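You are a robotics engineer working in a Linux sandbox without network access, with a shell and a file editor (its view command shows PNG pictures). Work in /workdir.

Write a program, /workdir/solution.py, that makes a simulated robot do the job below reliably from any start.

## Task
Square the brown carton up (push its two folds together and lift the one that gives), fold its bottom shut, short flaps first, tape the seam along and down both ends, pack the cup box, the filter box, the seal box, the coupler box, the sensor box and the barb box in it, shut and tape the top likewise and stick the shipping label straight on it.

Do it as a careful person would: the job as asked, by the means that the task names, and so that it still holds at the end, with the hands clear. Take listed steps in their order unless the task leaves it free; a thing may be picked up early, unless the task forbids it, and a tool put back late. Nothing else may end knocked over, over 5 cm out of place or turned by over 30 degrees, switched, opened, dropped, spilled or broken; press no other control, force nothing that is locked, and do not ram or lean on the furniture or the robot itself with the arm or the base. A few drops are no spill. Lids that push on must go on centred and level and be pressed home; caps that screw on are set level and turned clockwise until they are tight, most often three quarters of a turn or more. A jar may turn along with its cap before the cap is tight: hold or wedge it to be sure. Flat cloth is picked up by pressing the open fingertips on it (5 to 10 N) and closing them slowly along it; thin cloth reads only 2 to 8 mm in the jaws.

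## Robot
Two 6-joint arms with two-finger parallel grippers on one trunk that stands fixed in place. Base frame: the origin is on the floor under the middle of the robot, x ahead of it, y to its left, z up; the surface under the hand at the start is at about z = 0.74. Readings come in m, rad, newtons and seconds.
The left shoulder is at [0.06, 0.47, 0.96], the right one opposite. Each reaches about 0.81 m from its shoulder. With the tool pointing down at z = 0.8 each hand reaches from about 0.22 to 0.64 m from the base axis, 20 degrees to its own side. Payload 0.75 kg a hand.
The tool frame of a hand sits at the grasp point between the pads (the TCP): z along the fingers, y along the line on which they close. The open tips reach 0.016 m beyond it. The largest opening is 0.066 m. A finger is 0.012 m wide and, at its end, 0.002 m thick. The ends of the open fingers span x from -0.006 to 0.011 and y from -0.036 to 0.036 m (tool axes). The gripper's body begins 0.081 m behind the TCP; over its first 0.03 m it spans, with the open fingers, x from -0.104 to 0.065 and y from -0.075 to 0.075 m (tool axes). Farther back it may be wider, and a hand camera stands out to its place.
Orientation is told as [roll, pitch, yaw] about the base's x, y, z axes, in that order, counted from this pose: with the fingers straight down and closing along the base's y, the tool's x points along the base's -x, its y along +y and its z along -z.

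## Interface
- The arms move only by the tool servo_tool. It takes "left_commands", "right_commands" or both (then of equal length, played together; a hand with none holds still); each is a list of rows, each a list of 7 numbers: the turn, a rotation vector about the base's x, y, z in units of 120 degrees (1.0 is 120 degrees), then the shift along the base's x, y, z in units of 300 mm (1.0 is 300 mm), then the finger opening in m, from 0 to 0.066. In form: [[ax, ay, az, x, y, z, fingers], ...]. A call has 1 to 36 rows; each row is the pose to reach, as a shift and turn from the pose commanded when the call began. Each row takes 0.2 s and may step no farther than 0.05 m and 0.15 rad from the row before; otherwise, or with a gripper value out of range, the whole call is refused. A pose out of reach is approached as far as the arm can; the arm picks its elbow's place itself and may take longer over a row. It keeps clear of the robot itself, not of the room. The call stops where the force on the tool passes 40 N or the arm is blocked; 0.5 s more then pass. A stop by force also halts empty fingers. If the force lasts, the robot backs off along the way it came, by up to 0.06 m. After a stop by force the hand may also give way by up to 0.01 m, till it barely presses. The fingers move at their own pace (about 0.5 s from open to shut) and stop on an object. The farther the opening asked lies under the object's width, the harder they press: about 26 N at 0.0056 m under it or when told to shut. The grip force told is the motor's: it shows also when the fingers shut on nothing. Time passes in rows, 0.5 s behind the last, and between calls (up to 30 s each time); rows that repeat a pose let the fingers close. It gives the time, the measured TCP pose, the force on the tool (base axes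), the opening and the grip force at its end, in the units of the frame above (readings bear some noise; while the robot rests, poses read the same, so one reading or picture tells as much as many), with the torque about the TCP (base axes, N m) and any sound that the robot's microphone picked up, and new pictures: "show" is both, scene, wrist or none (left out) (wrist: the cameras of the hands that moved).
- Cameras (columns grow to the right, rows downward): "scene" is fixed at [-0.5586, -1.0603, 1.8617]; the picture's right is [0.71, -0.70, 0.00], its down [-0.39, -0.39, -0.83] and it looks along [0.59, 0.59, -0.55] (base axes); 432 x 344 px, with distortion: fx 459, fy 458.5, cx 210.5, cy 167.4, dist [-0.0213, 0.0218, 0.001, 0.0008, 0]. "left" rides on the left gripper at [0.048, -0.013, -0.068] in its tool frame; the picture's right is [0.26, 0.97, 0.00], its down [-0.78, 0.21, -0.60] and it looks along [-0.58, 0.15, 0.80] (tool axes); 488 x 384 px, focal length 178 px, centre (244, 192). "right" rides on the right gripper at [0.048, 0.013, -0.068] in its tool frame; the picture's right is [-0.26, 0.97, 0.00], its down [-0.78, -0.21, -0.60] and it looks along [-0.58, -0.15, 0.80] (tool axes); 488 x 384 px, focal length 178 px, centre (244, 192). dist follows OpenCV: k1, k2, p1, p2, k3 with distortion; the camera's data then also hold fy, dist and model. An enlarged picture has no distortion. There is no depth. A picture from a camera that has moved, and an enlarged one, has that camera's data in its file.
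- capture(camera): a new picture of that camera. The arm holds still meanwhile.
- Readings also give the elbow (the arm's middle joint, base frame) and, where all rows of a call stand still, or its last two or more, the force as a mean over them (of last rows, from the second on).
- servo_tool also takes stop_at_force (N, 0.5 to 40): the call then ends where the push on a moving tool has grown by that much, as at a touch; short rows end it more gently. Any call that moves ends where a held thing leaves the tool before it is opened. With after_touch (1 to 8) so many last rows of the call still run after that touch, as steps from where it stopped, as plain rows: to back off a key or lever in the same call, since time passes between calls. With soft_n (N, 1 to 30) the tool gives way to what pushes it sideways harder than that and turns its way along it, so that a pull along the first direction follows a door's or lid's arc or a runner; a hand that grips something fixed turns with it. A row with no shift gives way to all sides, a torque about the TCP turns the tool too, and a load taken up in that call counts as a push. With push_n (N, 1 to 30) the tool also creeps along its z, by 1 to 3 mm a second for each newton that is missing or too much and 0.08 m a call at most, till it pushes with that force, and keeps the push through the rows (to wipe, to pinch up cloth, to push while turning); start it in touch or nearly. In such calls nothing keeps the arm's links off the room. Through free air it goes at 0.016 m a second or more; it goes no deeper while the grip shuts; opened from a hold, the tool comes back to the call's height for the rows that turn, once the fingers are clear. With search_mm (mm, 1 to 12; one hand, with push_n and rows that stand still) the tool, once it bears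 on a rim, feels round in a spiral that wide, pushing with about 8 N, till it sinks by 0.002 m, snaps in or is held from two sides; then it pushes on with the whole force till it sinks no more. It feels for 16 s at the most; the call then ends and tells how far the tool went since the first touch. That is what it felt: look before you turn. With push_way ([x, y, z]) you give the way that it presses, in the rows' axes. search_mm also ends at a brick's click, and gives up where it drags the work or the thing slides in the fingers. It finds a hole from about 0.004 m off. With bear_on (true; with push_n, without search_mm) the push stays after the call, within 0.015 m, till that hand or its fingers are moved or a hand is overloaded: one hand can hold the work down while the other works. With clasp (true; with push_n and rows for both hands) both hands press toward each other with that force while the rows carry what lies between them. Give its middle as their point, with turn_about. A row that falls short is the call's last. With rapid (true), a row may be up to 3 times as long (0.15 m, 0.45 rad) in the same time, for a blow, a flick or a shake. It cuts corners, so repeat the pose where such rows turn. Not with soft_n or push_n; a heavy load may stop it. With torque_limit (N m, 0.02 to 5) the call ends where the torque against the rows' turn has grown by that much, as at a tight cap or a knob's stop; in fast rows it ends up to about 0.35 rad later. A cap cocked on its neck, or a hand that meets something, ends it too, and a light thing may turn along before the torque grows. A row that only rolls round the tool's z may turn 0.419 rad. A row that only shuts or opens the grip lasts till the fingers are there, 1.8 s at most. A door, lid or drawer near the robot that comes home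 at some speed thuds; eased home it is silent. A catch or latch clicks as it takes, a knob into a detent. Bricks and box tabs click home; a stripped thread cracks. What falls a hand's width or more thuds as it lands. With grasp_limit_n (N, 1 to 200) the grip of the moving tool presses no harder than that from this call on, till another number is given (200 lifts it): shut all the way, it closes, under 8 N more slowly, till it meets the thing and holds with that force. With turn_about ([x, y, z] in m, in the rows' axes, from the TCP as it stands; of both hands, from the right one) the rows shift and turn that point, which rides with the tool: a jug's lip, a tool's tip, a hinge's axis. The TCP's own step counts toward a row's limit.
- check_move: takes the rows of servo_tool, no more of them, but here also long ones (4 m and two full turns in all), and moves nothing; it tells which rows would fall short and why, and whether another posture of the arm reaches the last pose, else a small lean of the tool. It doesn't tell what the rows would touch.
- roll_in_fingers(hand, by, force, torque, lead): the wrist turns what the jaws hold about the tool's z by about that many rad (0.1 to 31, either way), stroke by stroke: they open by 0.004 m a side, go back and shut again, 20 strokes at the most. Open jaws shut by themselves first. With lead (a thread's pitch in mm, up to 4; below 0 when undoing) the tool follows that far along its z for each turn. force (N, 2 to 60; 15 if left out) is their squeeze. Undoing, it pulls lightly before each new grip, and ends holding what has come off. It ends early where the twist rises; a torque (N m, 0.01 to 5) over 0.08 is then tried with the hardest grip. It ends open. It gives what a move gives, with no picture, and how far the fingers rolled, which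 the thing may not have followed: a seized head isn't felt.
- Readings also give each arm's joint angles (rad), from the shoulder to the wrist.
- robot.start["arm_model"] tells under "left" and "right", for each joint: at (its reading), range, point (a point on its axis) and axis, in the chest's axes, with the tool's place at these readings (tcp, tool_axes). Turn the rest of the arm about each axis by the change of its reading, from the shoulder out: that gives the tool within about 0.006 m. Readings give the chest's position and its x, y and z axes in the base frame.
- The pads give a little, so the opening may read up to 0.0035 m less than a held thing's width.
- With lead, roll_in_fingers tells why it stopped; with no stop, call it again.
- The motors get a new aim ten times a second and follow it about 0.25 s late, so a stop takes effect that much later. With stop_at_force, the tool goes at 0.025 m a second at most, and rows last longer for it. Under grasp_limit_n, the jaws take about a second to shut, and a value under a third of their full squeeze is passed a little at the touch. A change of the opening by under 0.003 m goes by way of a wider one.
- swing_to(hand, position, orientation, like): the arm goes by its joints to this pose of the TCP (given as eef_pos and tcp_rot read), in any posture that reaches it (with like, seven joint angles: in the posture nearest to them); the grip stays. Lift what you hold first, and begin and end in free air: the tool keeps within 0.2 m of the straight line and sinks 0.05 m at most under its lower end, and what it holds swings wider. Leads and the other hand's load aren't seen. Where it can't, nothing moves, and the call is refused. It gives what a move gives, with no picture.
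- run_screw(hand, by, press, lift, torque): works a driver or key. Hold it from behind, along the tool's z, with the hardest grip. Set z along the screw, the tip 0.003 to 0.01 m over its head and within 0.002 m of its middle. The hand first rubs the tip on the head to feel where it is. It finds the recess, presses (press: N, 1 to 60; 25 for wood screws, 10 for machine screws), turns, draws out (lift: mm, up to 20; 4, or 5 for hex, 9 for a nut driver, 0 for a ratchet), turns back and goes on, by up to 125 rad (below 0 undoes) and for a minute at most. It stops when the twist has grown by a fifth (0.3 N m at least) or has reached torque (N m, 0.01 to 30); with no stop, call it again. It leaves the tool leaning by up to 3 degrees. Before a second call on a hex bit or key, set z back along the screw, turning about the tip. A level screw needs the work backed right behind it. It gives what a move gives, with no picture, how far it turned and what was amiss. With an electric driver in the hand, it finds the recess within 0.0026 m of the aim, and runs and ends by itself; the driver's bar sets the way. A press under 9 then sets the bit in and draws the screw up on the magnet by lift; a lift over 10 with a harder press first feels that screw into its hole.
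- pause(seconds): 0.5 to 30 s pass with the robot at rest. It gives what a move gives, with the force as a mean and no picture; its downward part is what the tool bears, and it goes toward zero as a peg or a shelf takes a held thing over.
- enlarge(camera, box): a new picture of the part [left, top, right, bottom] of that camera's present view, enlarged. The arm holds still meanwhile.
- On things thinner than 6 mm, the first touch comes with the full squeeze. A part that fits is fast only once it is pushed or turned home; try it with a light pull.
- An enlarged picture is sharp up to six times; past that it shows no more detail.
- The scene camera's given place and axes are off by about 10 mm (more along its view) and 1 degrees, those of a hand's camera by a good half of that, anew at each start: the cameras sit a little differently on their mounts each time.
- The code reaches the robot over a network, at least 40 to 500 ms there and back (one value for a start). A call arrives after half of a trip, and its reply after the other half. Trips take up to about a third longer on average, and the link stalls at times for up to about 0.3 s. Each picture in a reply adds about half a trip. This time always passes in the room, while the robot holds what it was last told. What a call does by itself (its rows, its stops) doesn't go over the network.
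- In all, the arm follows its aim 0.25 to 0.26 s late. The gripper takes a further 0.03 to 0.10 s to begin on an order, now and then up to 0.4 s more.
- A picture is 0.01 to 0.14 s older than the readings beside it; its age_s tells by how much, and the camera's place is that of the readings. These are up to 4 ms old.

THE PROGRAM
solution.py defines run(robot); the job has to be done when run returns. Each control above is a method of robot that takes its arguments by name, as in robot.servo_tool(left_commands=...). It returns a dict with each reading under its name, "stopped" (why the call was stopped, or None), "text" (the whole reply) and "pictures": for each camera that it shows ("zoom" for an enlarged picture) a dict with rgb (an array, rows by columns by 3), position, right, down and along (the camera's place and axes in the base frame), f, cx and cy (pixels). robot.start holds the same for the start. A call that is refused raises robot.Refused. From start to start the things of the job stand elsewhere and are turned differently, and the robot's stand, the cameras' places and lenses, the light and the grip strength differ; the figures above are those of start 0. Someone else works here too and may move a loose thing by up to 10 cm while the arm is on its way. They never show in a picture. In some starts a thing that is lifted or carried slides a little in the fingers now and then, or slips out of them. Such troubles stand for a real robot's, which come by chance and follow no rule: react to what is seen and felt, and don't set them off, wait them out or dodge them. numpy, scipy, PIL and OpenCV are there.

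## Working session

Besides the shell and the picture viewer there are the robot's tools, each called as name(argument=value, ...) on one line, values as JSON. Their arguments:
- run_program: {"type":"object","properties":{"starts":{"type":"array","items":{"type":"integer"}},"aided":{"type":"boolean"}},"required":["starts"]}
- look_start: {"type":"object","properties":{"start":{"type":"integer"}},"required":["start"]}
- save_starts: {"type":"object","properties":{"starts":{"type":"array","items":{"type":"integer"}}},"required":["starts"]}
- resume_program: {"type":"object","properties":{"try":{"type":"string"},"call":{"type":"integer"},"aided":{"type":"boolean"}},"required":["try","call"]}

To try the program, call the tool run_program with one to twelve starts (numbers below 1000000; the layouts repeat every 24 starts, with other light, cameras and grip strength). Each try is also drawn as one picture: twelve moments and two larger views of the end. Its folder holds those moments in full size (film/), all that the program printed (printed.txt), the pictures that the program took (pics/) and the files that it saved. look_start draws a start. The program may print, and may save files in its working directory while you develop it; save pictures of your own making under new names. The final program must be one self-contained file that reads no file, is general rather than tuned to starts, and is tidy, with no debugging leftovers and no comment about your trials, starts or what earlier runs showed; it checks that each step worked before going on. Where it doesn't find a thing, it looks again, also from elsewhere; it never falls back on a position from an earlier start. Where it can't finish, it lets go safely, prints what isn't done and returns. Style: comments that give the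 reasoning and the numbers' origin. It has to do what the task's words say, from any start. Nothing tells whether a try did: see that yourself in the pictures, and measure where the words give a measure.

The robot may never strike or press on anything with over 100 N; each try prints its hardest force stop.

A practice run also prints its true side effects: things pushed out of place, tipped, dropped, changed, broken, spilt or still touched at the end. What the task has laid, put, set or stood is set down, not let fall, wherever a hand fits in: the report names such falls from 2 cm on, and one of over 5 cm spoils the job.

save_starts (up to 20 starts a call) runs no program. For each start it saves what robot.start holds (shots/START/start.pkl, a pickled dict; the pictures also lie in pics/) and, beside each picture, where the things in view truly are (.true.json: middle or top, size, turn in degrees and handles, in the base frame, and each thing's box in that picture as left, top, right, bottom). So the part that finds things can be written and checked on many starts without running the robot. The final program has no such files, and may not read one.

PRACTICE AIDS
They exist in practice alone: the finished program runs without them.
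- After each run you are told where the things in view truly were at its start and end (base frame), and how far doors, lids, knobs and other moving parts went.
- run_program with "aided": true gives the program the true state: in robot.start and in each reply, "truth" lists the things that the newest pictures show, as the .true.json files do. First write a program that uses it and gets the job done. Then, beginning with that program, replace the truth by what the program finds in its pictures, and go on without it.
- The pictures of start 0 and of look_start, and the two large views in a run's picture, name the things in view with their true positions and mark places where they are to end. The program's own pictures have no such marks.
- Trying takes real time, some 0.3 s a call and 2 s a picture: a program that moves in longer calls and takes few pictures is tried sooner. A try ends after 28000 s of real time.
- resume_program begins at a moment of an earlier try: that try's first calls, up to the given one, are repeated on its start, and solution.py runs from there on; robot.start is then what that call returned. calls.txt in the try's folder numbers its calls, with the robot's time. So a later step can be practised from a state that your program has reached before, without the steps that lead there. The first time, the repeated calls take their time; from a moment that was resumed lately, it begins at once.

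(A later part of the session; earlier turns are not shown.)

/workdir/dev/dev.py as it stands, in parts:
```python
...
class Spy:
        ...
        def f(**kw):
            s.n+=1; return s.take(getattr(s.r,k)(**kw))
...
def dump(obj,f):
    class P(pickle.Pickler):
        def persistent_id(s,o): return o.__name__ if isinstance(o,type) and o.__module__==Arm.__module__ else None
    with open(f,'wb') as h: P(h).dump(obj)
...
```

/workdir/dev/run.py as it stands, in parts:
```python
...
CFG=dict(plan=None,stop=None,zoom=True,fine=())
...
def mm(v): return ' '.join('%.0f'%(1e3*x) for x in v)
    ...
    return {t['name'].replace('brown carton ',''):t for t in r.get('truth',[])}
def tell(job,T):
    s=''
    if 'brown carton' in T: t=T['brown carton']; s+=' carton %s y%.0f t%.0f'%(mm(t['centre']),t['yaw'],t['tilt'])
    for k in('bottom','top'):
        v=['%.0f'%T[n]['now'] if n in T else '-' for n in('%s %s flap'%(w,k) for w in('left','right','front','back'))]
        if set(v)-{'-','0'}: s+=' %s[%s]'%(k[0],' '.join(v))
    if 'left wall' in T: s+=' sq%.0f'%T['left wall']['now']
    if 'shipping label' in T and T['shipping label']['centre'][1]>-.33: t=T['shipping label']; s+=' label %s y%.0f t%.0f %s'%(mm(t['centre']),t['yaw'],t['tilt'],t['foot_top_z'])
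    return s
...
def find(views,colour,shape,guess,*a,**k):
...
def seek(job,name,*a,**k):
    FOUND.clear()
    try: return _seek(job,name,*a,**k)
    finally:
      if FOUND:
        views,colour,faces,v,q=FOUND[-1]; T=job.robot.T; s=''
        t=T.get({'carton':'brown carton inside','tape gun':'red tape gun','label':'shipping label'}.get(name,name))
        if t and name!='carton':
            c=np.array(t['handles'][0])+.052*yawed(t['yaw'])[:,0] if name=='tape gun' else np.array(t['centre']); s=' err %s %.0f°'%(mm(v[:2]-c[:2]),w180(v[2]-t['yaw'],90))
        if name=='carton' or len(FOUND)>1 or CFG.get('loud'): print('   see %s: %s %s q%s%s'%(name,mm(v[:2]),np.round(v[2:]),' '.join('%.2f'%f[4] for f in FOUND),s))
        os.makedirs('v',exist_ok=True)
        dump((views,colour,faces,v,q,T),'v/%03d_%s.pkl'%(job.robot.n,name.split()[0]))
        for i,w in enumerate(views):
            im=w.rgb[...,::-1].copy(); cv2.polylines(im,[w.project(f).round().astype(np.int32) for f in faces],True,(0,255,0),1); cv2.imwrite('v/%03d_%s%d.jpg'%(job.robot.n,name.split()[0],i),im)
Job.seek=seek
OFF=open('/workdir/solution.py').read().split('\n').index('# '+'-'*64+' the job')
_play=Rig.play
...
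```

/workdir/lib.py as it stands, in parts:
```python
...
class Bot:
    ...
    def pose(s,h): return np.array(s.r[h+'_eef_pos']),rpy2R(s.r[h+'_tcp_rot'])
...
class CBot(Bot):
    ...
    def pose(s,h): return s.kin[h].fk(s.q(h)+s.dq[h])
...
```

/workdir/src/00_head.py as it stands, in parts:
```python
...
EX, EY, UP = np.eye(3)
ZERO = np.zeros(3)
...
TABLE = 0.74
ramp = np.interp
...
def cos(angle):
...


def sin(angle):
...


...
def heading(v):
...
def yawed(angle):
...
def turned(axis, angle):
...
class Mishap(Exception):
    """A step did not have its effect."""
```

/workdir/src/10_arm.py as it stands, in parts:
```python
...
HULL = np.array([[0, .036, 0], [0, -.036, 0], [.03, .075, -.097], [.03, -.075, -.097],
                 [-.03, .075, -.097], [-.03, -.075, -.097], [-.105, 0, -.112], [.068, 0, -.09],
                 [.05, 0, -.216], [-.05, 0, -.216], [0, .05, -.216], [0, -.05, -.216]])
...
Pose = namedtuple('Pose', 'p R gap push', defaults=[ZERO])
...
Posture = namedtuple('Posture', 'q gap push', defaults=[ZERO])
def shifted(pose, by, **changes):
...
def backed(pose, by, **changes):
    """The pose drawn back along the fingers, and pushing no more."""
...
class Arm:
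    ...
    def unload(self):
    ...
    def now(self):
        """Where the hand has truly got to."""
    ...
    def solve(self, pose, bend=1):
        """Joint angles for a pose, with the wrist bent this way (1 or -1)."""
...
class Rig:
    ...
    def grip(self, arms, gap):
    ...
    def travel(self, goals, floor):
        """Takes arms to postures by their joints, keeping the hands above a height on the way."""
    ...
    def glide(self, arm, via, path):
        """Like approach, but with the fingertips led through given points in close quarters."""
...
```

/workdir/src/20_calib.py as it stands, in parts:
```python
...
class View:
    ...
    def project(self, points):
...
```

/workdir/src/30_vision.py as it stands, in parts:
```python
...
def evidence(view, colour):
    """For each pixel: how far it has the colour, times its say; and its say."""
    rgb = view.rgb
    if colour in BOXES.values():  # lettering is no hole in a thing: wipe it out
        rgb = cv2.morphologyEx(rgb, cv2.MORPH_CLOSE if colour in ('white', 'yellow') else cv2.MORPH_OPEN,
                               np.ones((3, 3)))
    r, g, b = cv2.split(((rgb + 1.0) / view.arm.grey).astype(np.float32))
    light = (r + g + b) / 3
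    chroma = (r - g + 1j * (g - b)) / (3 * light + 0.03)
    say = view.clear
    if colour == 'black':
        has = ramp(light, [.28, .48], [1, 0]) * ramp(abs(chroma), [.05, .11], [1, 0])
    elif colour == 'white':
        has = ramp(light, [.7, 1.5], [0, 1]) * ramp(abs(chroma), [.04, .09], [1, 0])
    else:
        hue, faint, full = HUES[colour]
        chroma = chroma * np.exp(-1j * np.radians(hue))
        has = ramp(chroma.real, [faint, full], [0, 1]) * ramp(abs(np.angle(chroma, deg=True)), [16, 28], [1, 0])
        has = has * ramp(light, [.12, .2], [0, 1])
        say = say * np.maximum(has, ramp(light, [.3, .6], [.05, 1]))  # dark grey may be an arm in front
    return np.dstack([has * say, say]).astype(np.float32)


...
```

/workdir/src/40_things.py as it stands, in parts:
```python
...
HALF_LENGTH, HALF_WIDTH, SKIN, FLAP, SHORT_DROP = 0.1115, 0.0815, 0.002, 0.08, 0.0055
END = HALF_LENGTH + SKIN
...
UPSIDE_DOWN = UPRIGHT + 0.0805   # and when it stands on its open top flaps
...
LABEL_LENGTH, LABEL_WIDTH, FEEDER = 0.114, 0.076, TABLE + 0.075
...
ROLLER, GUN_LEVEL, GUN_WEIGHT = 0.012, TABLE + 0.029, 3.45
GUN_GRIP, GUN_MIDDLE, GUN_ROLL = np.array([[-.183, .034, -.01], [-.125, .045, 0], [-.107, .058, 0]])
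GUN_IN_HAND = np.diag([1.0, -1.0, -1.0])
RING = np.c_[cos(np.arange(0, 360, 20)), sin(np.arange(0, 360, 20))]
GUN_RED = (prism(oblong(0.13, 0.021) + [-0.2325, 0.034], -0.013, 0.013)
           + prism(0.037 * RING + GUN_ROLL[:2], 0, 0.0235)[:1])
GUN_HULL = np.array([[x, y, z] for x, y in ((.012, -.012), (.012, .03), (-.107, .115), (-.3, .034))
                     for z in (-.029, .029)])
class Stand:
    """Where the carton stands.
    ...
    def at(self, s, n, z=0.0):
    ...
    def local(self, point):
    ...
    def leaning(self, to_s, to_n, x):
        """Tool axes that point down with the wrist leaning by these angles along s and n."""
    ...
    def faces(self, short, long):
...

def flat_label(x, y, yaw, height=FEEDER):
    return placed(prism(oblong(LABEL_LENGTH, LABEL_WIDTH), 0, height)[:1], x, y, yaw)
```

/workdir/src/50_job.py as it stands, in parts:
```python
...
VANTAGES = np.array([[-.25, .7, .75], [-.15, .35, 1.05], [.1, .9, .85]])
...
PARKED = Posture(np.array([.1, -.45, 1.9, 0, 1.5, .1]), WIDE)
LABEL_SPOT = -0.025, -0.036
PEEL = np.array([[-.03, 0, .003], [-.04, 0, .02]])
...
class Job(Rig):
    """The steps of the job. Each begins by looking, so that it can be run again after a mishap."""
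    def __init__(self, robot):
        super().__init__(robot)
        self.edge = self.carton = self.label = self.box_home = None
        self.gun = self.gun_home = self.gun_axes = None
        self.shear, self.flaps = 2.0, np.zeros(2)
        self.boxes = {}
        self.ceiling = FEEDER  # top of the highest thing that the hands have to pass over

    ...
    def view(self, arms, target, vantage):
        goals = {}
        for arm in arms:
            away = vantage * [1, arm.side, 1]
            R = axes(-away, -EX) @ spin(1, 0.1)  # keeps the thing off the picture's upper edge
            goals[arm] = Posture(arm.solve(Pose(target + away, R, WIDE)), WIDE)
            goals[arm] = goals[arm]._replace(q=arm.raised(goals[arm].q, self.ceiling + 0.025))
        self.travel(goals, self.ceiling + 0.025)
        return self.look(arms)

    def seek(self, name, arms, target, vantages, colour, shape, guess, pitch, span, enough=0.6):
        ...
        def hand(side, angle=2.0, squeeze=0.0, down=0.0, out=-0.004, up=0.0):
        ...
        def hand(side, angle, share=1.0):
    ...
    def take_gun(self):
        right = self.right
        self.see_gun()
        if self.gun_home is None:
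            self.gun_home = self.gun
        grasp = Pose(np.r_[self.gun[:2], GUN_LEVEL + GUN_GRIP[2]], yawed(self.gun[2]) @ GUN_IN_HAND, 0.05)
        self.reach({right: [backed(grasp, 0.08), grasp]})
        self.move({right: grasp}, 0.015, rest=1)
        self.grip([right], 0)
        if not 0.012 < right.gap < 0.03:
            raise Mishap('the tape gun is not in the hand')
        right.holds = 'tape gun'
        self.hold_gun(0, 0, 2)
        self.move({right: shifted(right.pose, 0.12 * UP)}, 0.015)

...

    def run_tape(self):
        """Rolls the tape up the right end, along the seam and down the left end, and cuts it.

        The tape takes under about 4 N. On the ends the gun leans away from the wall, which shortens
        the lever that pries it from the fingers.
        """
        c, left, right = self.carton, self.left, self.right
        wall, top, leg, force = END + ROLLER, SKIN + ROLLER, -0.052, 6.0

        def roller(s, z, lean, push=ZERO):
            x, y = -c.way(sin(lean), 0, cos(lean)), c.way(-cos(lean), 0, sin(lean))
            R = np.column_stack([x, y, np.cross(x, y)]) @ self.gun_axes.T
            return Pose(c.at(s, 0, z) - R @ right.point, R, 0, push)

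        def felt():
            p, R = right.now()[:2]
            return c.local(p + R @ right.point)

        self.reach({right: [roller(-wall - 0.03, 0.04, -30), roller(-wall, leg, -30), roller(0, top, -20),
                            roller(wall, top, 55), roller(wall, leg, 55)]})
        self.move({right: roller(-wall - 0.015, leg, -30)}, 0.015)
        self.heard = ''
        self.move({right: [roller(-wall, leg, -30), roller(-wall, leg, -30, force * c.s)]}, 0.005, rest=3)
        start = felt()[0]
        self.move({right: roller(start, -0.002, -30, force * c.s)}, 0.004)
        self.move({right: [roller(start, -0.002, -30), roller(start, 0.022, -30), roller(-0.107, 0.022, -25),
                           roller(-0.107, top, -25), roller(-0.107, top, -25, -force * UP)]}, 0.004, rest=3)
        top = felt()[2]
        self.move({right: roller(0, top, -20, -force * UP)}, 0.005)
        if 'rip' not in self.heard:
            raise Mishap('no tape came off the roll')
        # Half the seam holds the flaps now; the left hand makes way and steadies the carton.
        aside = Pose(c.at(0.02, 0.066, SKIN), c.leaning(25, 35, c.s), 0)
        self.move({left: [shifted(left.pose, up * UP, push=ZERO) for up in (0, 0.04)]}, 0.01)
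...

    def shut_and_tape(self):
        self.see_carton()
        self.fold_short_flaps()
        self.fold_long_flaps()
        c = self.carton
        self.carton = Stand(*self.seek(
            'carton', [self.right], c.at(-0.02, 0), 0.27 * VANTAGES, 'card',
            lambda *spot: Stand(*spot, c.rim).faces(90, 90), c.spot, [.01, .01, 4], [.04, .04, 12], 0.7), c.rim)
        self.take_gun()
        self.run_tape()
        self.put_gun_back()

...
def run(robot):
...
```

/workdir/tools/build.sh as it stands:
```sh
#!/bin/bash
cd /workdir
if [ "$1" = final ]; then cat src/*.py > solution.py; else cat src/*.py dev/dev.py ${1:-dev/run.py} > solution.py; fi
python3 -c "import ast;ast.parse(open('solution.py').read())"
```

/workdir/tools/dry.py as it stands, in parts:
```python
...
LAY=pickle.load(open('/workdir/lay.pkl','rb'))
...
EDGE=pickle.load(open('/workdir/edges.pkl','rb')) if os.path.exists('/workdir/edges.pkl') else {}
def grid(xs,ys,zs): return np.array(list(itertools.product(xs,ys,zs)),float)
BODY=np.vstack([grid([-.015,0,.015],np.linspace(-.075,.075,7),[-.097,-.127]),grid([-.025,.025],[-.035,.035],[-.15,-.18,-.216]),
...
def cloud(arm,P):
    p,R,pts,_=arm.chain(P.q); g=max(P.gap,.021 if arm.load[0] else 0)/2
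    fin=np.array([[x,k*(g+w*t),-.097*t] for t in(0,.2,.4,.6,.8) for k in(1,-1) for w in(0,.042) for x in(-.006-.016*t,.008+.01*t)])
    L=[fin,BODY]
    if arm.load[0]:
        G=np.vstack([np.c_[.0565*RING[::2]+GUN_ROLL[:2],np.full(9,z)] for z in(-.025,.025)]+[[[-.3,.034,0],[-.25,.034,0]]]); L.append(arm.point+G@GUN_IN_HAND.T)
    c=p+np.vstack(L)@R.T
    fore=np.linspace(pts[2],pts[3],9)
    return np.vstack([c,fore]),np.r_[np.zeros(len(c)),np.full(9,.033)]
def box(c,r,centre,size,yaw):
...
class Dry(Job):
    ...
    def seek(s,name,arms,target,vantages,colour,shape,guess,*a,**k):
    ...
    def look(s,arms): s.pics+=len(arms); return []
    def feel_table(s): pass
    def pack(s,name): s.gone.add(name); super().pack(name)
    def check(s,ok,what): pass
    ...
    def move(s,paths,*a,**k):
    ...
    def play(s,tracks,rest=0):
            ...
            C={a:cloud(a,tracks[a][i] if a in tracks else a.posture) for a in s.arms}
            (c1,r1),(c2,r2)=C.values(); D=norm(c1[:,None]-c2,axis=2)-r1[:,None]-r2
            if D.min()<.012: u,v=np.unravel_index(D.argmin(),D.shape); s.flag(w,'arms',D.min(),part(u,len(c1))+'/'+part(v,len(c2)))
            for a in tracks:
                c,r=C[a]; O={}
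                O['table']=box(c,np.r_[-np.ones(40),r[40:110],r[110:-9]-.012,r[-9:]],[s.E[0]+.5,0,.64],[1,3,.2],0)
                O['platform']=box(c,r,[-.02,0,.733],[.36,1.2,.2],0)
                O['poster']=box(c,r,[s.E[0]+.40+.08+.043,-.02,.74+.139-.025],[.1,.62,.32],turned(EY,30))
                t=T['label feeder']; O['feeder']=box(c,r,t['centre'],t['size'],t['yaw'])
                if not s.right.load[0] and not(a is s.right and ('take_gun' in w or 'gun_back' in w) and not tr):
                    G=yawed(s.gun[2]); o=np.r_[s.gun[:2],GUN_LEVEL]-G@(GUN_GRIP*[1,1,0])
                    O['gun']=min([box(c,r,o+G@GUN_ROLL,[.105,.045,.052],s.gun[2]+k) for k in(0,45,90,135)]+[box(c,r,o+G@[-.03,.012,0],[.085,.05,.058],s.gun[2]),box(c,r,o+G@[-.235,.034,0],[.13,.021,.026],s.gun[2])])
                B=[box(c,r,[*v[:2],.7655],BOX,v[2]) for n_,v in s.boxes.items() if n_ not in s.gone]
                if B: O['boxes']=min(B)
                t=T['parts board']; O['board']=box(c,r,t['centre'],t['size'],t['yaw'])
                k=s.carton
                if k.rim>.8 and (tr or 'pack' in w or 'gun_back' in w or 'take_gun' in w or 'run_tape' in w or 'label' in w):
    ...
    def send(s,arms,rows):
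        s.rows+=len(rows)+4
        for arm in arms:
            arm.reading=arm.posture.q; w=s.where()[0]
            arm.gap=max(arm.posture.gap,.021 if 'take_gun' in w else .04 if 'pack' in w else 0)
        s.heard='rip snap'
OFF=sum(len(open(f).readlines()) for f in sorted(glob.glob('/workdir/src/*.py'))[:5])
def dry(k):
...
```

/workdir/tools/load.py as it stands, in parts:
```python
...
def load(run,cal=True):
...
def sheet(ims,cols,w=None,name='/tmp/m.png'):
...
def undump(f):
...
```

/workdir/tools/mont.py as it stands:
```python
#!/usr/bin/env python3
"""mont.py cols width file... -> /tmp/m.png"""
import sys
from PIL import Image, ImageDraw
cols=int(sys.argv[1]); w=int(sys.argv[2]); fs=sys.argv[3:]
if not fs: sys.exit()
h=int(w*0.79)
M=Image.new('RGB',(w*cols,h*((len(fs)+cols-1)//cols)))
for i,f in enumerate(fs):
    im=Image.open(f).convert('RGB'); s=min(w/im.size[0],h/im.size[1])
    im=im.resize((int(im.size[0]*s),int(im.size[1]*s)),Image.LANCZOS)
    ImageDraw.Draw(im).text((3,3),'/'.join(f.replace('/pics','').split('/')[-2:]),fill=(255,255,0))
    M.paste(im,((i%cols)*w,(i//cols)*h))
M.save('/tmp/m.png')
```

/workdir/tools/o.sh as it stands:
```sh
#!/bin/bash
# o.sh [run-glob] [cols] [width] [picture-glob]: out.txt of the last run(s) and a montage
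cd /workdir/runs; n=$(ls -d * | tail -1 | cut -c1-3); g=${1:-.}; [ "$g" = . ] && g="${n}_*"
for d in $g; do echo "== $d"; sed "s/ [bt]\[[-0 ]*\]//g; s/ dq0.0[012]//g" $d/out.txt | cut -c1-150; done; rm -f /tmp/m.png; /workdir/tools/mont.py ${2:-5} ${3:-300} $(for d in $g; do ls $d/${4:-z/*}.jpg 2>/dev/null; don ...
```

```bash
cd /workdir && python3 - <<'E'
p='src/50_job.py'; s=open(p).read()
a=s.index("        self.hold_gun(0, 0, 2)"); b=s.index("    def run_tape")
s=s[:a]+'''        self.hold_gun(0, 0, 0, 0)
        self.move({right: self.rearing(self.gun)}, 0.009)
        self.travel({right: Posture(GUN_RAISED, 0)}, TABLE)
        self.travel({right: Posture(GUN_READY, 0)}, FEEDER + 0.025)

    def hold_gun(self, *seat):
        """Tells the right arm where the gun sits in its fingers."""
        right, self.seat = self.right, np.array(seat, float)
        right.point, self.gun_axes = seated_gun(*seat)
        right.load = GUN_WEIGHT, right.point + self.gun_axes @ GUN_MIDDLE
        right.hull = np.vstack([HULL, right.point + GUN_HULL @ self.gun_axes.T])

    def wielding(self, roller, G, push=ZERO):
        """The hand's pose for this place of the roller and these axes of the gun."""
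        R = G @ self.gun_axes.T
        return Pose(roller - R @ self.right.point, R, 0, push)

    def rearing(self, spot):
        """Poses that rear the gun up on its nose before it leaves the table.

        Lifted level, its weight would twist it round in any grip under 27 N.
        """
        nose = np.r_[spot[:2], GUN_LEVEL] + yawed(spot[2]) @ (GUN_HULL[0] - GUN_GRIP * [1, 1, 0])
        poses = []
        for share in np.linspace(0, 1, 9):
            G = yawed(spot[2] - 35 * share ** 2) @ turned(EY, 45 * share) @ turned(EX, 60 * share)
            poses.append(self.wielding(nose - G @ GUN_HULL[0] - 0.004 * share * UP, G, -1.0 * UP))
        return poses + [shifted(poses[-1], [-0.02, 0, 0.08], push=ZERO)]

    def put_gun_back(self):
        right, way = self.right, self.rearing(self.gun_home)[::-1]
        if right.posture.q[5] > 0:
            self.travel({right: Posture(GUN_READY, 0)}, self.ceiling + 0.025)
        self.travel({right: Posture(GUN_RAISED, 0)}, FEEDER + 0.025)
        self.travel({right: Posture(right.solve(way[0]), 0)}, TABLE + 0.05)
        self.move({right: way}, 0.009)
        down = right.pose._replace(push=ZERO)
        right.unload()
        self.move({right: down}, rest=1)
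        self.grip([right], 0.05)
        self.move({right: backed(right.pose, 0.08)}, 0.02)

'''+s[b:]
s=s.replace('''            R = np.column_stack([x, y, np.cross(x, y)]) @ self.gun_axes.T
            return Pose(c.at(s, 0, z) - R @ right.point, R, 0, push)
''','''            return self.wielding(c.at(s, 0, z), np.column_stack([x, y, np.cross(x, y)]), push)
''')
a=s.index("    def run_tape"); b=s.index("    def shut_and_tape")
s=s[:a]+s[a:b].replace("leg, -30","leg, -42").replace("0.04, -30","0.04, -42").replace("-0.002, -30","-0.002, -42").replace("start, 0.022, -30","start, 0.022, -36")+s[b:]
s=s.replace("LABEL_SPOT =",'''# With the gun, the wrist changes from one way of bending to the other while it is straight.
GUN_RAISED, GUN_READY = np.array([[.05, 0, 1.85, 1.35, 0, -2.5], [.1, 0, 1.85, -1.15, 0, 1.7]])
LABEL_SPOT =''')
s=s.replace("self.gun = self.gun_home = self.gun_axes = None","self.gun = self.gun_home = self.gun_axes = self.seat = None")
open(p,'w').write(s)
p='src/40_things.py'; s=open(p).read()
s=s.replace('''def flat_label''','''def seated_gun(forward, deeper, droop, pry):
    """The roller's place and the gun's axes in the hand, once it has slid and turned by so much."""
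    G = turned(EY, -droop) @ GUN_IN_HAND
    G = yawed(pry) @ G
    return G @ -GUN_GRIP + [forward, 0, deeper], G


def flat_label''')
open(p,'w').write(s)
p='dev/run.py'; s=open(p).read()
s=s.replace("""    return s
def closeup""","""    if job.right.holds=='tape gun' and 'handles' in T.get('red tape gun',{}): s+=' GUN %.0f %.0f d%.0f p%.0f'%tuple(trueseat(job,T)*[1e3,1e3,1,1])
    return s
def trueseat(job,T):
    t=T['red tape gun']; p,R=job.right.now()[:2]; h=(np.array(t['handles'][0])-p)@R; d=(np.array(t['centre'])-t['handles'][0])@R
    droop=np.degrees(np.arcsin(np.clip(d[2]/.0935,-1,1))); pry=heading(d)+np.degrees(np.arctan2(.017,.0935*cos(droop)))
    e=h+.052*seated_gun(0,0,droop,pry)[1][:,0]+[0,0,.01]
    return np.array([e[0],e[2],droop,pry])
def closeup""")
s=s.replace("""    if 'brown carton' in T: t=T['brown carton']; s+=' carton %s y%.0f t%.0f'%(mm(t['centre']),t['yaw'],t['tilt'])
""","""    def new(k,v):
        old=TOLD.get(k); TOLD[k]=v; return '' if v==old else v
    if 'brown carton' in T: t=T['brown carton']; s+=new('c',' C %s y%.0f t%.0f'%(mm(t['centre']),t['yaw'],t['tilt']))
""")
s=s.replace("s+=' %s[%s]'%(k[0],' '.join(v))","s+=new(k,' %s[%s]'%(k[0],' '.join(v) if set(v)-{'-','90','89'} else 'shut'))")
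s=s.replace("s+=' sq%.0f'%T['left wall']['now']","s+=new('sq',' sq%.0f'%T['left wall']['now'] if abs(T['left wall']['now']-89)>2.5 else ' sq')")
s=s.replace("def tell(job,T):","TOLD={}\ndef tell(job,T):")
s=s.replace("if name=='carton' or len(FOUND)>1 or CFG.get('loud')","if len(FOUND)>1 or CFG.get('loud')")
open(p,'w').write(s)
E
cat > dev/cfg.py <<'E'
plan='''
c=job.carton
job.carton = c = Stand(*job.seek('carton', [job.right], c.at(-0.02, 0), 0.27 * VANTAGES, 'card', lambda *spot,c=c: Stand(*spot, c.rim).faces(90, 90), c.spot, [.01, .01, 4], [.04, .04, 12], 0.7), c.rim)
job.take_gun()
def G(lean,c=c):
    x, y = -c.way(sin(lean), 0, cos(lean)), c.way(-cos(lean), 0, sin(lean)); return np.column_stack([x, y, np.cross(x, y)])
P=job.wielding(c.at(-.14,0,.04),G(-42)); job.travel({job.right:Posture(job.right.solve(P,-1),0)},c.rim+.03)
V=job.look(job.arms); os.makedirs('c',exist_ok=True); dump((V,job.right.now(),trueseat(job,job.robot.T)),'c/a.pkl'); [cv2.imwrite('c/%d.jpg'%i,v.rgb[...,::-1].copy()) for i,v in enumerate(V)]
job.run_tape(); job.put_gun_back()
'''
fine=('run_tape',)
E
python3 tools/dry.py 0 5 8 11 23 gun tape; tools/build.sh
```

```text
multiprocessing.pool.RemoteTraceback: 
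"""
Traceback (most recent call last):
  File "/workdir/tools/dry.py", line 108, in dry
    try: step()
         ~~~~^^
  File "/workdir/tools/dry.py", line 36, in survey
    t=T['red tape gun']; s.gun=np.r_[(np.array(t['handles'][0])+.052*yawed(t['yaw'])[:,0])[:2],t['yaw']]
      ~^^^^^^^^^^^^^^^^
KeyError: 'red tape gun'
"""

The above exception was the direct cause of the following exception:

Traceback (most recent call last):
  File "/workdir/tools/dry.py", line 118, in <module>
    A={}; res=Pool(2).map(dry,ks)
              ~~~~~~~~~~~^^^^^^^^
KeyError: 'red tape gun'
```

```bash
cd /workdir && python3 - <<'E'
p='tools/dry.py'; s=open(p).read()
s=s.replace("def grid(","""for f in glob.glob('/workdir/states/lay*.pk'):
    k=int(f[19:-3]); T,EDGE[k]=pickle.load(open(f,'rb')); LAY[k]={**LAY[k],**T}
def grid(""",1)
open(p,'w').write(s)
E
python3 tools/dry.py 0 5 8 11 23 19 gun tape 2>&1 | tail -20
```

```text
square_up.crack_open:230  r gun 5 fing @8 x1
square_up.crack_open:232  r gun 5 fing @8 x1
square_up.crack_open:234  r gun -0 fing @8 x1
turn_over.carry:299  r gun 6 mount @8 x2
turn_over.carry:300  r gun 6 mount @8 x2
stand_up.carry:304  r gun 3 rail @8 x3
stand_up.carry:305  r gun 6 rail @0 x3
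take_gun:476  r IKdeg -8 q5 @23 x1
put_gun_back:510  r IKdeg -8 q5 @23 x1
^take_gun:476  r IKdeg -8 q5 @23 x1
^put_gun_back:510  r IKdeg -8 q5 @23 x1
^run_tape:536  r poster -14 gun @11 x1
^run_tape:538  r poster -11 gun @11 x1
^run_tape:540  r poster -2 gun @11 x1
6 layouts, time 997.0
```

resume_program(try="060_start5", call=132, aided=true)

```text
start 5: the program ran to its end; ended at 513 s after 59 calls; force stops 0; side effects: none; picture: runs/061_start5/film.png
truly, at the start (base frame, m): brown carton middle [0.48, 0.001, 0.742], turned -78.0 degrees; cup box middle [0.47, 0.356, 0.765], turned -111.0 degrees; brown carton inside top [0.439, -0.008, 0.823], turned -78.0 degrees; filter box middle [0.431, 0.268, 0.765], turned -118.0 degrees; seal box middle [0.543, 0.324, 0.765], turned -116.0 degrees; coupler box middle [0.504, 0.236, 0.765], turned -109.0 degrees; sensor box middle [0.616, 0.291, 0.765], turned -110.0 degrees; barb box middle [0.577, 0.203, 0.765], turned -117.0 degrees; shipping label middle [0.511, -0.578, 0.815], turned -77.0 degrees; parts board middle [0.516, 0.283, 0.744], turned -114.0 degrees; brown carton front bottom flap middle [0.394, -0.018, 0.742], turned to 0.0 degrees (shut 90.0, open 0.0); brown carton left bottom flap middle [0.391, 0.013, 0.748], turned to 0.0 degrees (shut 90.0, open 0.0); brown carton back bottom flap middle [0.428, -0.174, 0.751], turned to 0.0 degrees (shut 90.0, open 0.0); brown carton left wall middle [0.474, 0.031, 0.748], turned to 2.0 degrees (shut 90.0, open 0.0); brown carton back wall middle [0.515, -0.155, 0.751], turned to 178.0 degrees (shut 90.0, open 0.0); brown carton left top flap middle [0.557, 0.049, 0.748], turned to 0.0 degrees (shut 90.0, open 0.0)
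truly, at the end (base frame, m): brown carton middle [0.405, -0.119, 0.869], turned -41.0 degrees; cup box middle [0.47, 0.356, 0.765], turned -111.0 degrees; brown carton inside top [0.459, -0.058, 0.911], turned -41.0 degrees; filter box middle [0.431, 0.268, 0.765], turned -118.0 degrees; seal box middle [0.543, 0.324, 0.765], turned -116.0 degrees; coupler box middle [0.504, 0.236, 0.765], turned -109.0 degrees; sensor box middle [0.616, 0.291, 0.765], turned -110.0 degrees; barb box middle [0.577, 0.203, 0.765], turned -117.0 degrees; shipping label middle [0.511, -0.578, 0.815], turned -77.0 degrees; brown carton back bottom flap middle [0.489, -0.029, 0.917], turned to 90.0 degrees (shut 90.0, open 0.0); brown carton back wall middle [0.515, 0.002, 0.869], turned to 91.7 degrees (shut 90.0, open 0.0); brown carton left bottom flap middle [0.406, -0.013, 0.913], turned to 89.7 degrees (shut 90.0, open 0.0); brown carton front bottom flap middle [0.432, -0.089, 0.917], turned to 90.0 degrees (shut 90.0, open 0.0); brown carton left wall middle [0.376, 0.014, 0.869], turned to 88.3 degrees (shut 90.0, open 0.0); brown carton right bottom flap middle [0.515, -0.105, 0.913], turned to 89.7 degrees (shut 90.0, open 0.0); brown carton right wall middle [0.545, -0.132, 0.869], turned to 88.3 degrees (shut 90.0, open 0.0)
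truly, parts that move: brown carton front bottom flap turns from 90 (shut) to 0 (open) degrees: 0 at the start, -0.6 to 90.3 on the way, 90 at the end; brown carton left bottom flap turns from 90 (shut) to 0 (open) degrees: 0 at the start, -5.1 to 92.8 on the way, 89.7 at the end; brown carton back bottom flap turns from 90 (shut) to 0 (open) degrees: 0 at the start, -3.6 to 90.3 on the way, 90 at the end; brown carton left wall turns from 90 (shut) to 0 (open) degrees: 2 at the start, 2 to 135 on the way, 88.3 at the end; brown carton back wall turns from 90 (shut) to 0 (open) degrees: 178 at the start, 45 to 178 on the way, 91.7 at the end; brown carton left top flap turns from 90 (shut) to 0 (open) degrees: 0 at the start, 0 to 0 on the way, -0 at the end; brown carton back top flap turns from 90 (shut) to 0 (open) degrees: 0 at the start, -3.1 to 0.8 on the way, -1.1 at the end; brown carton front top flap turns from 90 (shut) to 0 (open) degrees: 0 at the start, -0.8 to 0.1 on the way, -0.6 at the end
```

```bash
cd /workdir && tools/o.sh . 5 290 '[cz]/*'
```

```text
== 061_start5
resumed 132 dt -0.4 dq 0.004
    [144] take_gun:478 r 1 -3 -1 dq3.15 g22
[145] 400s take_gun C 403 -122 869 y-41 t90 b[shut] sq GUN -2 -0 d4 p-0
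    [150] run_tape:534 r 4 -4 -1 dq3.13 g22 GUN -2 1 d5 p-0
    [152] run_tape:536 r 4 -2 -2 dq3.15 g22 GUN -1 2 d5 p-1
    [154] run_tape:538 r -7 11 -3 dq3.14 g23 GUN -1 1 d4 p-6
    [156] run_tape:540 r -7 9 -4 dq3.13 g25 GUN 1 1 d4 p-12
    [158] run_tape:541 r 3 -3 -5 dq3.15 g22 GUN 1 0 d5 p3
  [159] rip    [160] run_tape:544 r 4 -6 -7 dq3.15 g23 GUN 2 -0 d3 p6
    [162] run_tape:549 l 1 -1 -1 g66 C 404 -121 869 y-41 t90 GUN 0 -1 d4 p7
    [164] run_tape:550 l 0 0 2 g0 t[- - - -2] GUN 1 -0 d4 p7
    [166] run_tape:551 l 1 -0 1 g0 GUN 0 -1 d4 p7
  [167] rip, rip, rip    [169] run_tape:552 r 52 -51 -6 dq2.20 g24 GUN -2 -1 d3 p11
    [171] run_tape:553 r 67 -63 15 dq2.13 g24 GUN -1 -1 d3 p11
  [172] snap, rip    [173] run_tape:557 r 67 -58 42 dq2.13 g28 C 404 -120 869 y-41 t90 GUN -3 -1 d3 p20
    [175] run_tape:560 r 41 -54 87 dq2.00 g22 GUN 1 0 d3 p0
  [176] snap    [177] run_tape:562 r 36 -43 108 dq1.39 g22 GUN 7 -1 d3 p-0
    [179] run_tape:564 r 80 -87 201 dq2.51 g22 C 405 -120 869 y-41 t90 GUN 8 2 d2 p-0
    [181] run_tape:565 l 1 -1 -1 g0 C 405 -119 869 y-41 t90 GUN 8 2 d2 p-1
[182] 483s run_tape GUN 8 2 d2 p-1
    [183] put_gun_back:507 r 179 -86 195 dq2.03 g22
    [184] put_gun_back:508 r 111 -5 -8 dq1.58 g22
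    [185] put_gun_back:509 r 27 -102 159 dq1.73 g22
    [187] put_gun_back:510 r 70 -264 149 dq1.06 g22
    [188] put_gun_back:513 r 163 -149 190 dq1.06 g22
    [189] put_gun_back:514 r 164 -150 200 dq1.06 g50
    [190] put_gun_back:515 r 168 -150 202 dq0.96 g50
[191] 512s put_gun_back t[- - - -1]
real 161s
```

View /tmp/m.png

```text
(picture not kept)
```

```bash
cd /workdir; cat > /tmp/a.py <<'E'
exec(open('/workdir/tools/load.py').read())
V,P,t=undump('runs/061_start5/c/a.pkl'); print(t*[1e3,1e3,1,1])
def shape(f,d,dr,pry=0):
    o,G=seated_gun(f,d,dr,pry); return [P.p+(o+F@G.T)@P.R.T for F in GUN_RED]
for vs in (V,V[1:]):
  for g in([0,0,0],[.008,.004,-6],[-.006,-.003,12]):
    t0=time.time(); v,q=find(vs,'red',shape,g,[.004,.003,4],0); print(len(vs),v*[1e3,1e3,1],round(q,3),round(time.time()-t0,1))
ims=[]
for w in V:
    im=w.rgb.copy(); cv2.polylines(im,[w.project(f).round().astype(np.int32) for f in shape(*v)],True,(0,255,0),1); ims.append(im)
e=evidence(V[1],'red'); ims.append((255*np.dstack([e,e[...,1]])).astype(np.uint8))
sheet(ims,3)
E
python3 /tmp/a.py
```

```text
[-1.44  1.63  4.03 -0.17]
2 [ 1.67 -0.56  1.48] 0.874 0.2
2 [ 2.4  -2.58  0.44] 0.872 0.2
2 [-18.21   0.75   4.8 ] 0.904 0.1
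1 [ 1.9  -1.07  1.43] 0.864 0.1
1 [-18.88   2.28   4.74] 0.916 0.2
1 [-18.65   2.08   4.55] 0.916 0.2
```

View /tmp/m.png

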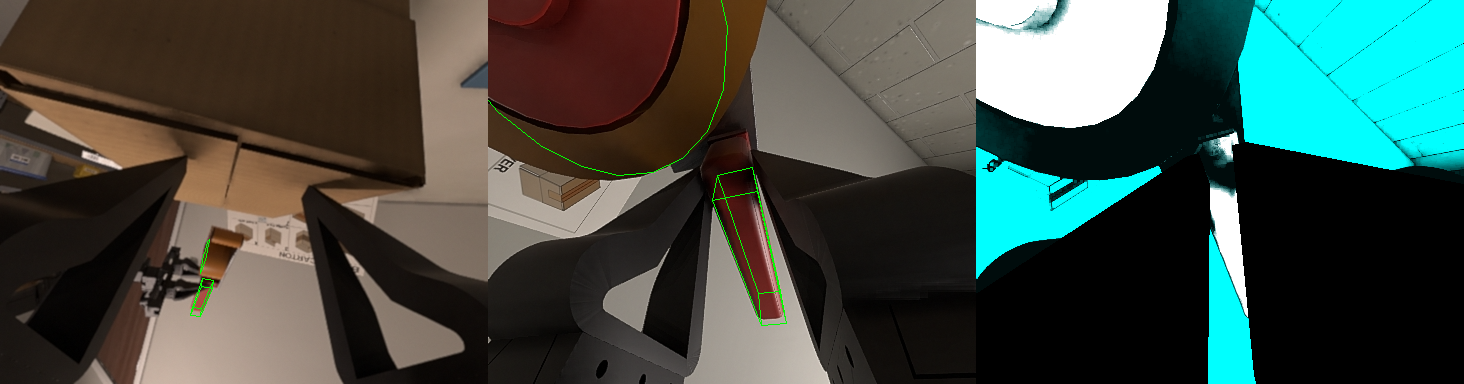

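```bash
cd /workdir && python3 - <<'E'
p='src/30_vision.py'; s=open(p).read()
s=s.replace("""        say = say * np.maximum(has, ramp(light, [.3, .6], [.05, 1]))  # dark grey may be an arm in front
""","""        coloured = ramp(abs(chroma), [.1, .16], [0, 1]) * ramp(light, [.12, .2], [0, 1])
        # Dark grey has little say, as it may be an arm in front of the thing.
        say = say * np.maximum.reduce([has, coloured, ramp(light, [.3, .6], [.05, 1])])
""")
open(p,'w').write(s)
E
sed -i 's/^def shape/V[1].clear[:]=1\ndef shape/' /tmp/a.py; python3 /tmp/a.py
```

```text
[-1.44  1.63  4.03 -0.17]
2 [ 1.56 -0.34  0.83] 0.859 0.2
2 [ 0.37 -1.41  3.63] 0.868 0.2
2 [ 0.54 -1.47  3.51] 0.868 0.2
1 [ 1.62 -0.34  0.41] 0.868 0.1
1 [ 1.59 -0.26  0.42] 0.868 0.1
1 [ 0.24 -2.26  3.15] 0.878 0.1
```

View /tmp/m.png

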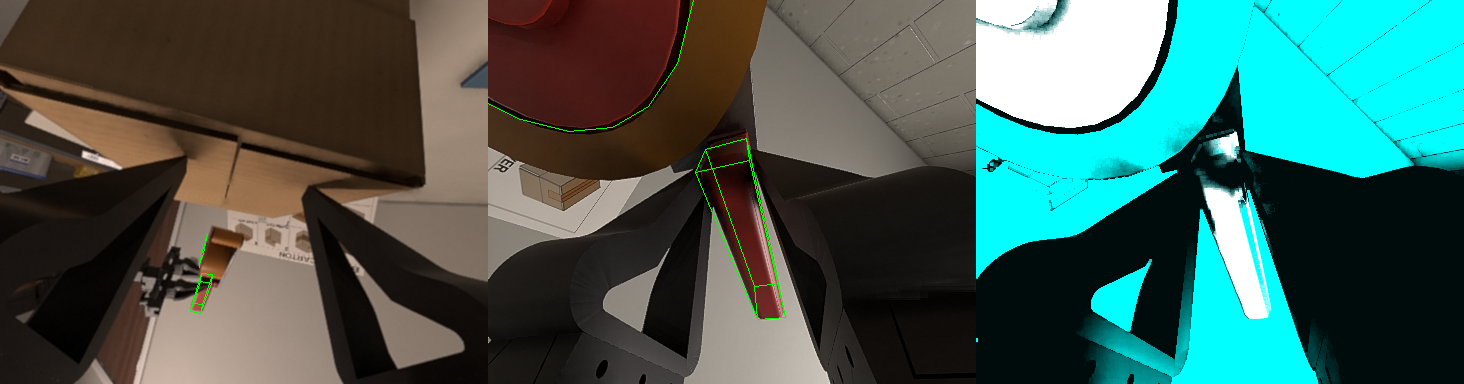

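```bash
cd /workdir && python3 - <<'E'
p='src/40_things.py'; s=open(p).read()
a=s.index("def seated_gun"); b=s.index("def flat_label")
s=s[:a]+'''def seated_gun(forward, deeper, droop, pry):
    """The roller's place and the gun's axes in the hand.

    The hub has slid by forward and deeper, the nose has sunk by droop, and the handle has pried
    the fingers apart by turning between them.
    """
    G = turned(EY, -droop) @ GUN_IN_HAND
    roller = GUN_IN_HAND @ (GUN_HUB - GUN_GRIP) + [forward, 0, deeper] - G @ GUN_HUB
    return yawed(pry) @ roller, yawed(pry) @ G


'''+s[b:]
s=s.replace("GUN_IN_HAND = ","GUN_HUB = np.array([-.13, .058, .0235])  # the part of it that the hand's camera sees\nGUN_IN_HAND = ")
s=s.replace("np.arange(0, 360, 20)","np.arange(0, 360, 10)")
open(p,'w').write(s)
p='tools/dry.py'; s=open(p).read()
s=s.replace("RING[::2]","RING[::4]").replace("    def feel_table(s): pass","    def feel_table(s): pass\n    def see_seat(s): pass").replace(".021 if 'take_gun' in w",".0218 if 'take_gun' in w or arm.load[0]")
open(p,'w').write(s)
p='src/50_job.py'; s=open(p).read()
s=s.replace("[[.05, 0, 1.85, 1.35, 0, -2.5], [.1, 0, 1.85, -1.15, 0, 1.7]]","[[.05, 0, 1.9, 1.35, -.4, -2.5], [.1, 0, 1.9, -1.15, -.4, 1.7]]")
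s=s.replace("# With the gun, the wrist changes from one way of bending to the other while it is straight.","# Postures between picking up and taping, in which the gun's weight cannot twist it in the fingers.")
s=s.replace('''    def wielding(''','''    def see_seat(self):
        """Measures how the gun sits in the fingers, from its hub and the end of its handle."""
        view, = self.look([self.right])
        p, R = self.right.now()[:2]
        *slid, droop, pry = self.seat
        row = np.indices(view.clear.shape)[0] / len(view.clear)

        def red(*seat):
            roller, G = seated_gun(*seat, pry)
            return [p + (roller + face @ G.T) @ R.T for face in GUN_RED]

        for _ in range(2):
            view.clear = np.uint8(row < 0.55)
            slid, quality = find([view], 'red', lambda *v: red(*v, droop), slid, [.005, .005], .01)
            view.clear = np.uint8(row > 0.6)
            (droop,), _ = find([view], 'red', lambda v: red(*slid, v), [droop], [2], 30)
        if quality < 0.6:
            raise Mishap('the tape gun has shifted in the fingers')
        self.hold_gun(*slid, droop, pry)

    def wielding(''')
a=s.index("    def run_tape"); b=s.index("    def shut_and_tape")
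s=s[:a]+'''    def roller(self, s, z, lean, push=ZERO):
        """The gun's roller in the seam's plane, with its handle leaning toward the left arm."""
        c = self.carton
        x, y = -c.way(sin(lean), 0, cos(lean)), c.way(-cos(lean), 0, sin(lean))
        return self.wielding(c.at(s, 0, z), np.column_stack([x, y, np.cross(x, y)]), push)

    def feel_pry(self, way):
        """The fingers part by about 0.27 mm for each degree that the handle turns between them."""
        self.hold_gun(*self.seat[:3], way * max(0, self.right.gap - self.handle - 0.0002) / 0.00027)

    def roll(self, stations, inward):
        """Rolls through stations (s, z, lean) on one face of the carton, pressing inward.

        The tape takes from 4.3 N on. The arm presses as hard as meant only if it is aimed at the
        very spot where it is stopped, so the aim follows the face, and the gun as it gives way.
        """
        c, right, depth = self.carton, self.right, 0.0
        for s, z, lean in stations:
            push = ramp(abs(self.seat[3]), [8, 16], [6, 5]) * inward
            self.move({right: shifted(self.roller(s, z, lean, push), depth * inward)}, 0.004)
            p, R = right.now()[:2]
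            self.feel_pry(np.sign(np.cross(push, R @ right.point) @ R[:, 2]))
            depth = np.clip((p + R @ right.point - c.at(s, 0, z)) @ inward, -0.015, 0.015)
            print('      roll %.0f %.0f %.0f: depth %.1f pry %.1f n %.0f' % (s * 1e3, z * 1e3, lean, depth * 1e3, self.seat[3], 1e3 * c.local(p + R @ right.point)[1]))
        return depth

    def ease(self):
        """Stops pressing, and takes back the turn by which the hand made up for the gun's."""
        right = self.right
        R = right.pose.R @ yawed(self.seat[3])
        self.move({right: right.pose._replace(R=R, push=ZERO)}, 0.006)
        self.feel_pry(np.sign(self.seat[3]))

    def run_tape(self):
        """Rolls the tape up the right end, along the seam and down the left end, and cuts it.

        On the ends the gun leans away from the wall, which shortens the lever that pries it from
        the fingers.
        """
        c, left, right, roller = self.carton, self.left, self.right, self.roller
        wall, top, leg = END + ROLLER, SKIN + ROLLER, -0.046
        self.travel({right: Posture(right.solve(roller(-wall - 0.02, 0.03, -40), -1), 0)}, c.rim + 0.01)
        self.see_seat()
        self.move({right: [roller(-wall - 0.012, leg, -45), roller(-wall, leg, -45)]}, 0.01)
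        self.heard = ''
        start = self.roll([(-wall, z, -45) for z in (leg, leg, leg, -0.035, -0.02, -0.002)], c.s) - wall
        self.ease()
        self.move({right: [roller(start, 0.022, -35), roller(-0.107, 0.022, 5), roller(-0.107, top, 5)]}, 0.005)
        self.roll([(s, top, 5) for s in (-0.107, -0.107, -0.08, -0.04, 0)], -UP)
        if self.heard.count('rip') < 3:
            raise Mishap('no tape came off the roll')
        # Half the seam holds the flaps now; the left hand makes way and steadies the carton.
        aside = Pose(c.at(0.02, 0.066, SKIN), c.leaning(25, 35, c.s), 0)
        self.roll([(0, top, -20)], -UP)
        self.move({left: [shifted(left.pose, up * UP, push=ZERO) for up in (0, 0.04)]}, 0.01)
        self.glide(left, [aside.p + c.way(0.06, 0.02, 0.04)], [shifted(aside, 0.02 * UP), aside])
        self.move({left: [aside, aside._replace(push=-12 * UP)]}, 0.01, rest=2)
        self.roll([(0, top, 10)], -UP)
        self.see_seat()
        top -= self.roll([(s, top, lean) for s, lean in ((0, 10), (0.04, 12), (0.08, 20), (0.107, 25))], -UP)
        self.ease()
        steep = 67 if c.rim < UPSIDE_DOWN else 75  # the hand has to clear the robot's platform
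        self.move({right: [roller(END + 0.016 * sin(a), top - ROLLER + 0.016 * cos(a), 30 + a / 2)
                           for a in range(0, 91, 15)] + [roller(wall, -0.006, 75)]}, 0.005)
        wall -= self.roll([(wall, z, ramp(z, [leg, -0.02], [steep, 75]))
                           for z in (-0.006, -0.006, -0.006, -0.02, -0.034, leg)], -c.s)
        self.ease()
        # Tipping the gun up brings its blade, 0.0266 m from the roller's axis, against the tape.
        self.heard = ''
        self.move({right: [roller(wall + max(0, 0.0266 * cos(lean + 23) - ROLLER), leg, lean, -2.5 * c.s)
                           for lean in range(50, 29, -5)]}, 0.004)
        self.move({right: [roller(wall + 0.005, leg, 30), roller(wall + 0.025, leg, 30),
                           roller(wall + 0.03, 0.05, 24)]}, 0.006)
        self.move({right: roller(-0.1, 0.07, -20)}, 0.02)
        self.feel_pry(np.sign(self.seat[3]))
        self.see_seat()
        self.move({left: [backed(left.pose, 0), backed(left.pose, 0.06)]}, 0.012)

'''+s[b:]
s=s.replace("        right.holds = 'tape gun'\n","        right.holds, self.handle = 'tape gun', right.gap\n")
s=s.replace("self.gun_axes = self.seat = None","self.gun_axes = self.seat = self.handle = None")
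open(p,'w').write(s)
p='dev/run.py'; s=open(p).read()
s=s.replace("OFF=open(","""_ss=Job.see_seat
def see_seat(job):
    FOUND.clear()
    try: _ss(job)
    finally:
        t=trueseat(job,job.robot.T) if 'red tape gun' in job.robot.T else np.zeros(4); os.makedirs('v',exist_ok=True); dump((FOUND[-1][0],job.right.now(),t),'v/%03d_seat.pkl'%job.robot.n)
        print('   seat %.0f %.0f d%.1f p%.1f'%tuple(job.seat*[1e3,1e3,1,1]),'true %.0f %.0f d%.1f p%.1f'%tuple(t*[1e3,1e3,1,1]),'q%.2f %.2f'%(FOUND[-2][4],FOUND[-1][4]))
Job.see_seat=see_seat
OFF=open(""")
s=s.replace("e=h+.052*seated_gun(0,0,droop,pry)[1][:,0]+[0,0,.01]","o,G=seated_gun(0,0,droop,pry); e=h-o-G@[-.235,.034,0]")
open(p,'w').write(s)
E
cat > dev/cfg.py <<'E'
plan='''
c=job.carton
job.carton = c = Stand(*job.seek('carton', [job.right], c.at(-0.02, 0), 0.27 * VANTAGES, 'card', lambda *spot,c=c: Stand(*spot, c.rim).faces(90, 90), c.spot, [.01, .01, 4], [.04, .04, 12], 0.7), c.rim)
job.take_gun(); job.run_tape(); job.put_gun_back()
job.view([job.left],c.at(END,0,-.02),np.array([-.13,.13,.1])); closeup(job,job.left,c.at(END,0,-.02),.1,'leftend')
job.view([job.right],c.at(-END,0,-.02),np.array([0.03,.17,.1])); closeup(job,job.right,c.at(-END,0,-.02),.1,'rightend')
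'''
E
python3 tools/dry.py 0 5 8 11 23 19 _gun tape 2>&1 | grep -v roll\ | tail -20; tools/build.sh
```

```text
take_gun:476  r IKdeg -8 q5 @23 x1
^take_gun:476  r IKdeg -8 q5 @23 x1
^run_tape:580  r poster -9 gun @11 x1
6 layouts, time 859.0
```

```bash
cd /workdir && python3 - <<'E'
import pickle,glob
for f in sorted(glob.glob('states/lay*.pk')):
    T,e=pickle.load(open(f,'rb')); t=T.get('leaflet',{}); print(f[10:-3],'%.3f %.2f'%e,[t.get(k) for k in('centre','size','yaw','tilt')])
p='tools/dry.py'; s=open(p).read()
s=s.replace("s.heard='rip snap'","s.heard='rip '*9+'snap'")
s=s.replace("                t=T['label feeder']","""                if 'leaflet' in T: t=T['leaflet']; M=yawed(t['yaw']+90)@turned(EY,30); O['poster']=box(c,r,t['centre']+M@[.047,0,0],[.1,.42,.3],M)
                t=T['label feeder']""")
open(p,'w').write(s)
E
python3 tools/dry.py 0 5 8 11 23 19 _gun tape 2>&1 | grep -v roll\ [-0-9] | tail -20
```

```text
0 0.250 -0.02 [[0.802, -0.024, 0.873], [0.42, 0.193, 0.265], -103.0, 0]
11 0.205 -0.00 [[0.759, 0.083, 0.873], [0.42, 0.193, 0.265], -96.0, 0]
19 0.300 -0.02 [None, None, None, None]
2 0.340 -0.00 [None, None, None, None]
5 0.350 -0.00 [[0.873, -0.137, 0.873], [0.42, 0.193, 0.265], -104.0, 0]
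8 0.250 0.02 [[0.756, 0.075, 0.873], [0.42, 0.193, 0.265], -90.0, 0]
take_gun:476  r IKdeg -8 q5 @23 x1
put_gun_back:530  r IKdeg -8 q5 @23 x1
^take_gun:476  r IKdeg -8 q5 @23 x1
^put_gun_back:530  r IKdeg -8 q5 @23 x1
^run_tape:599  r platform 1 rail @8 x6
^run_tape:606  r platform -12 rail @8 x6
6 layouts, time 1064.0
```

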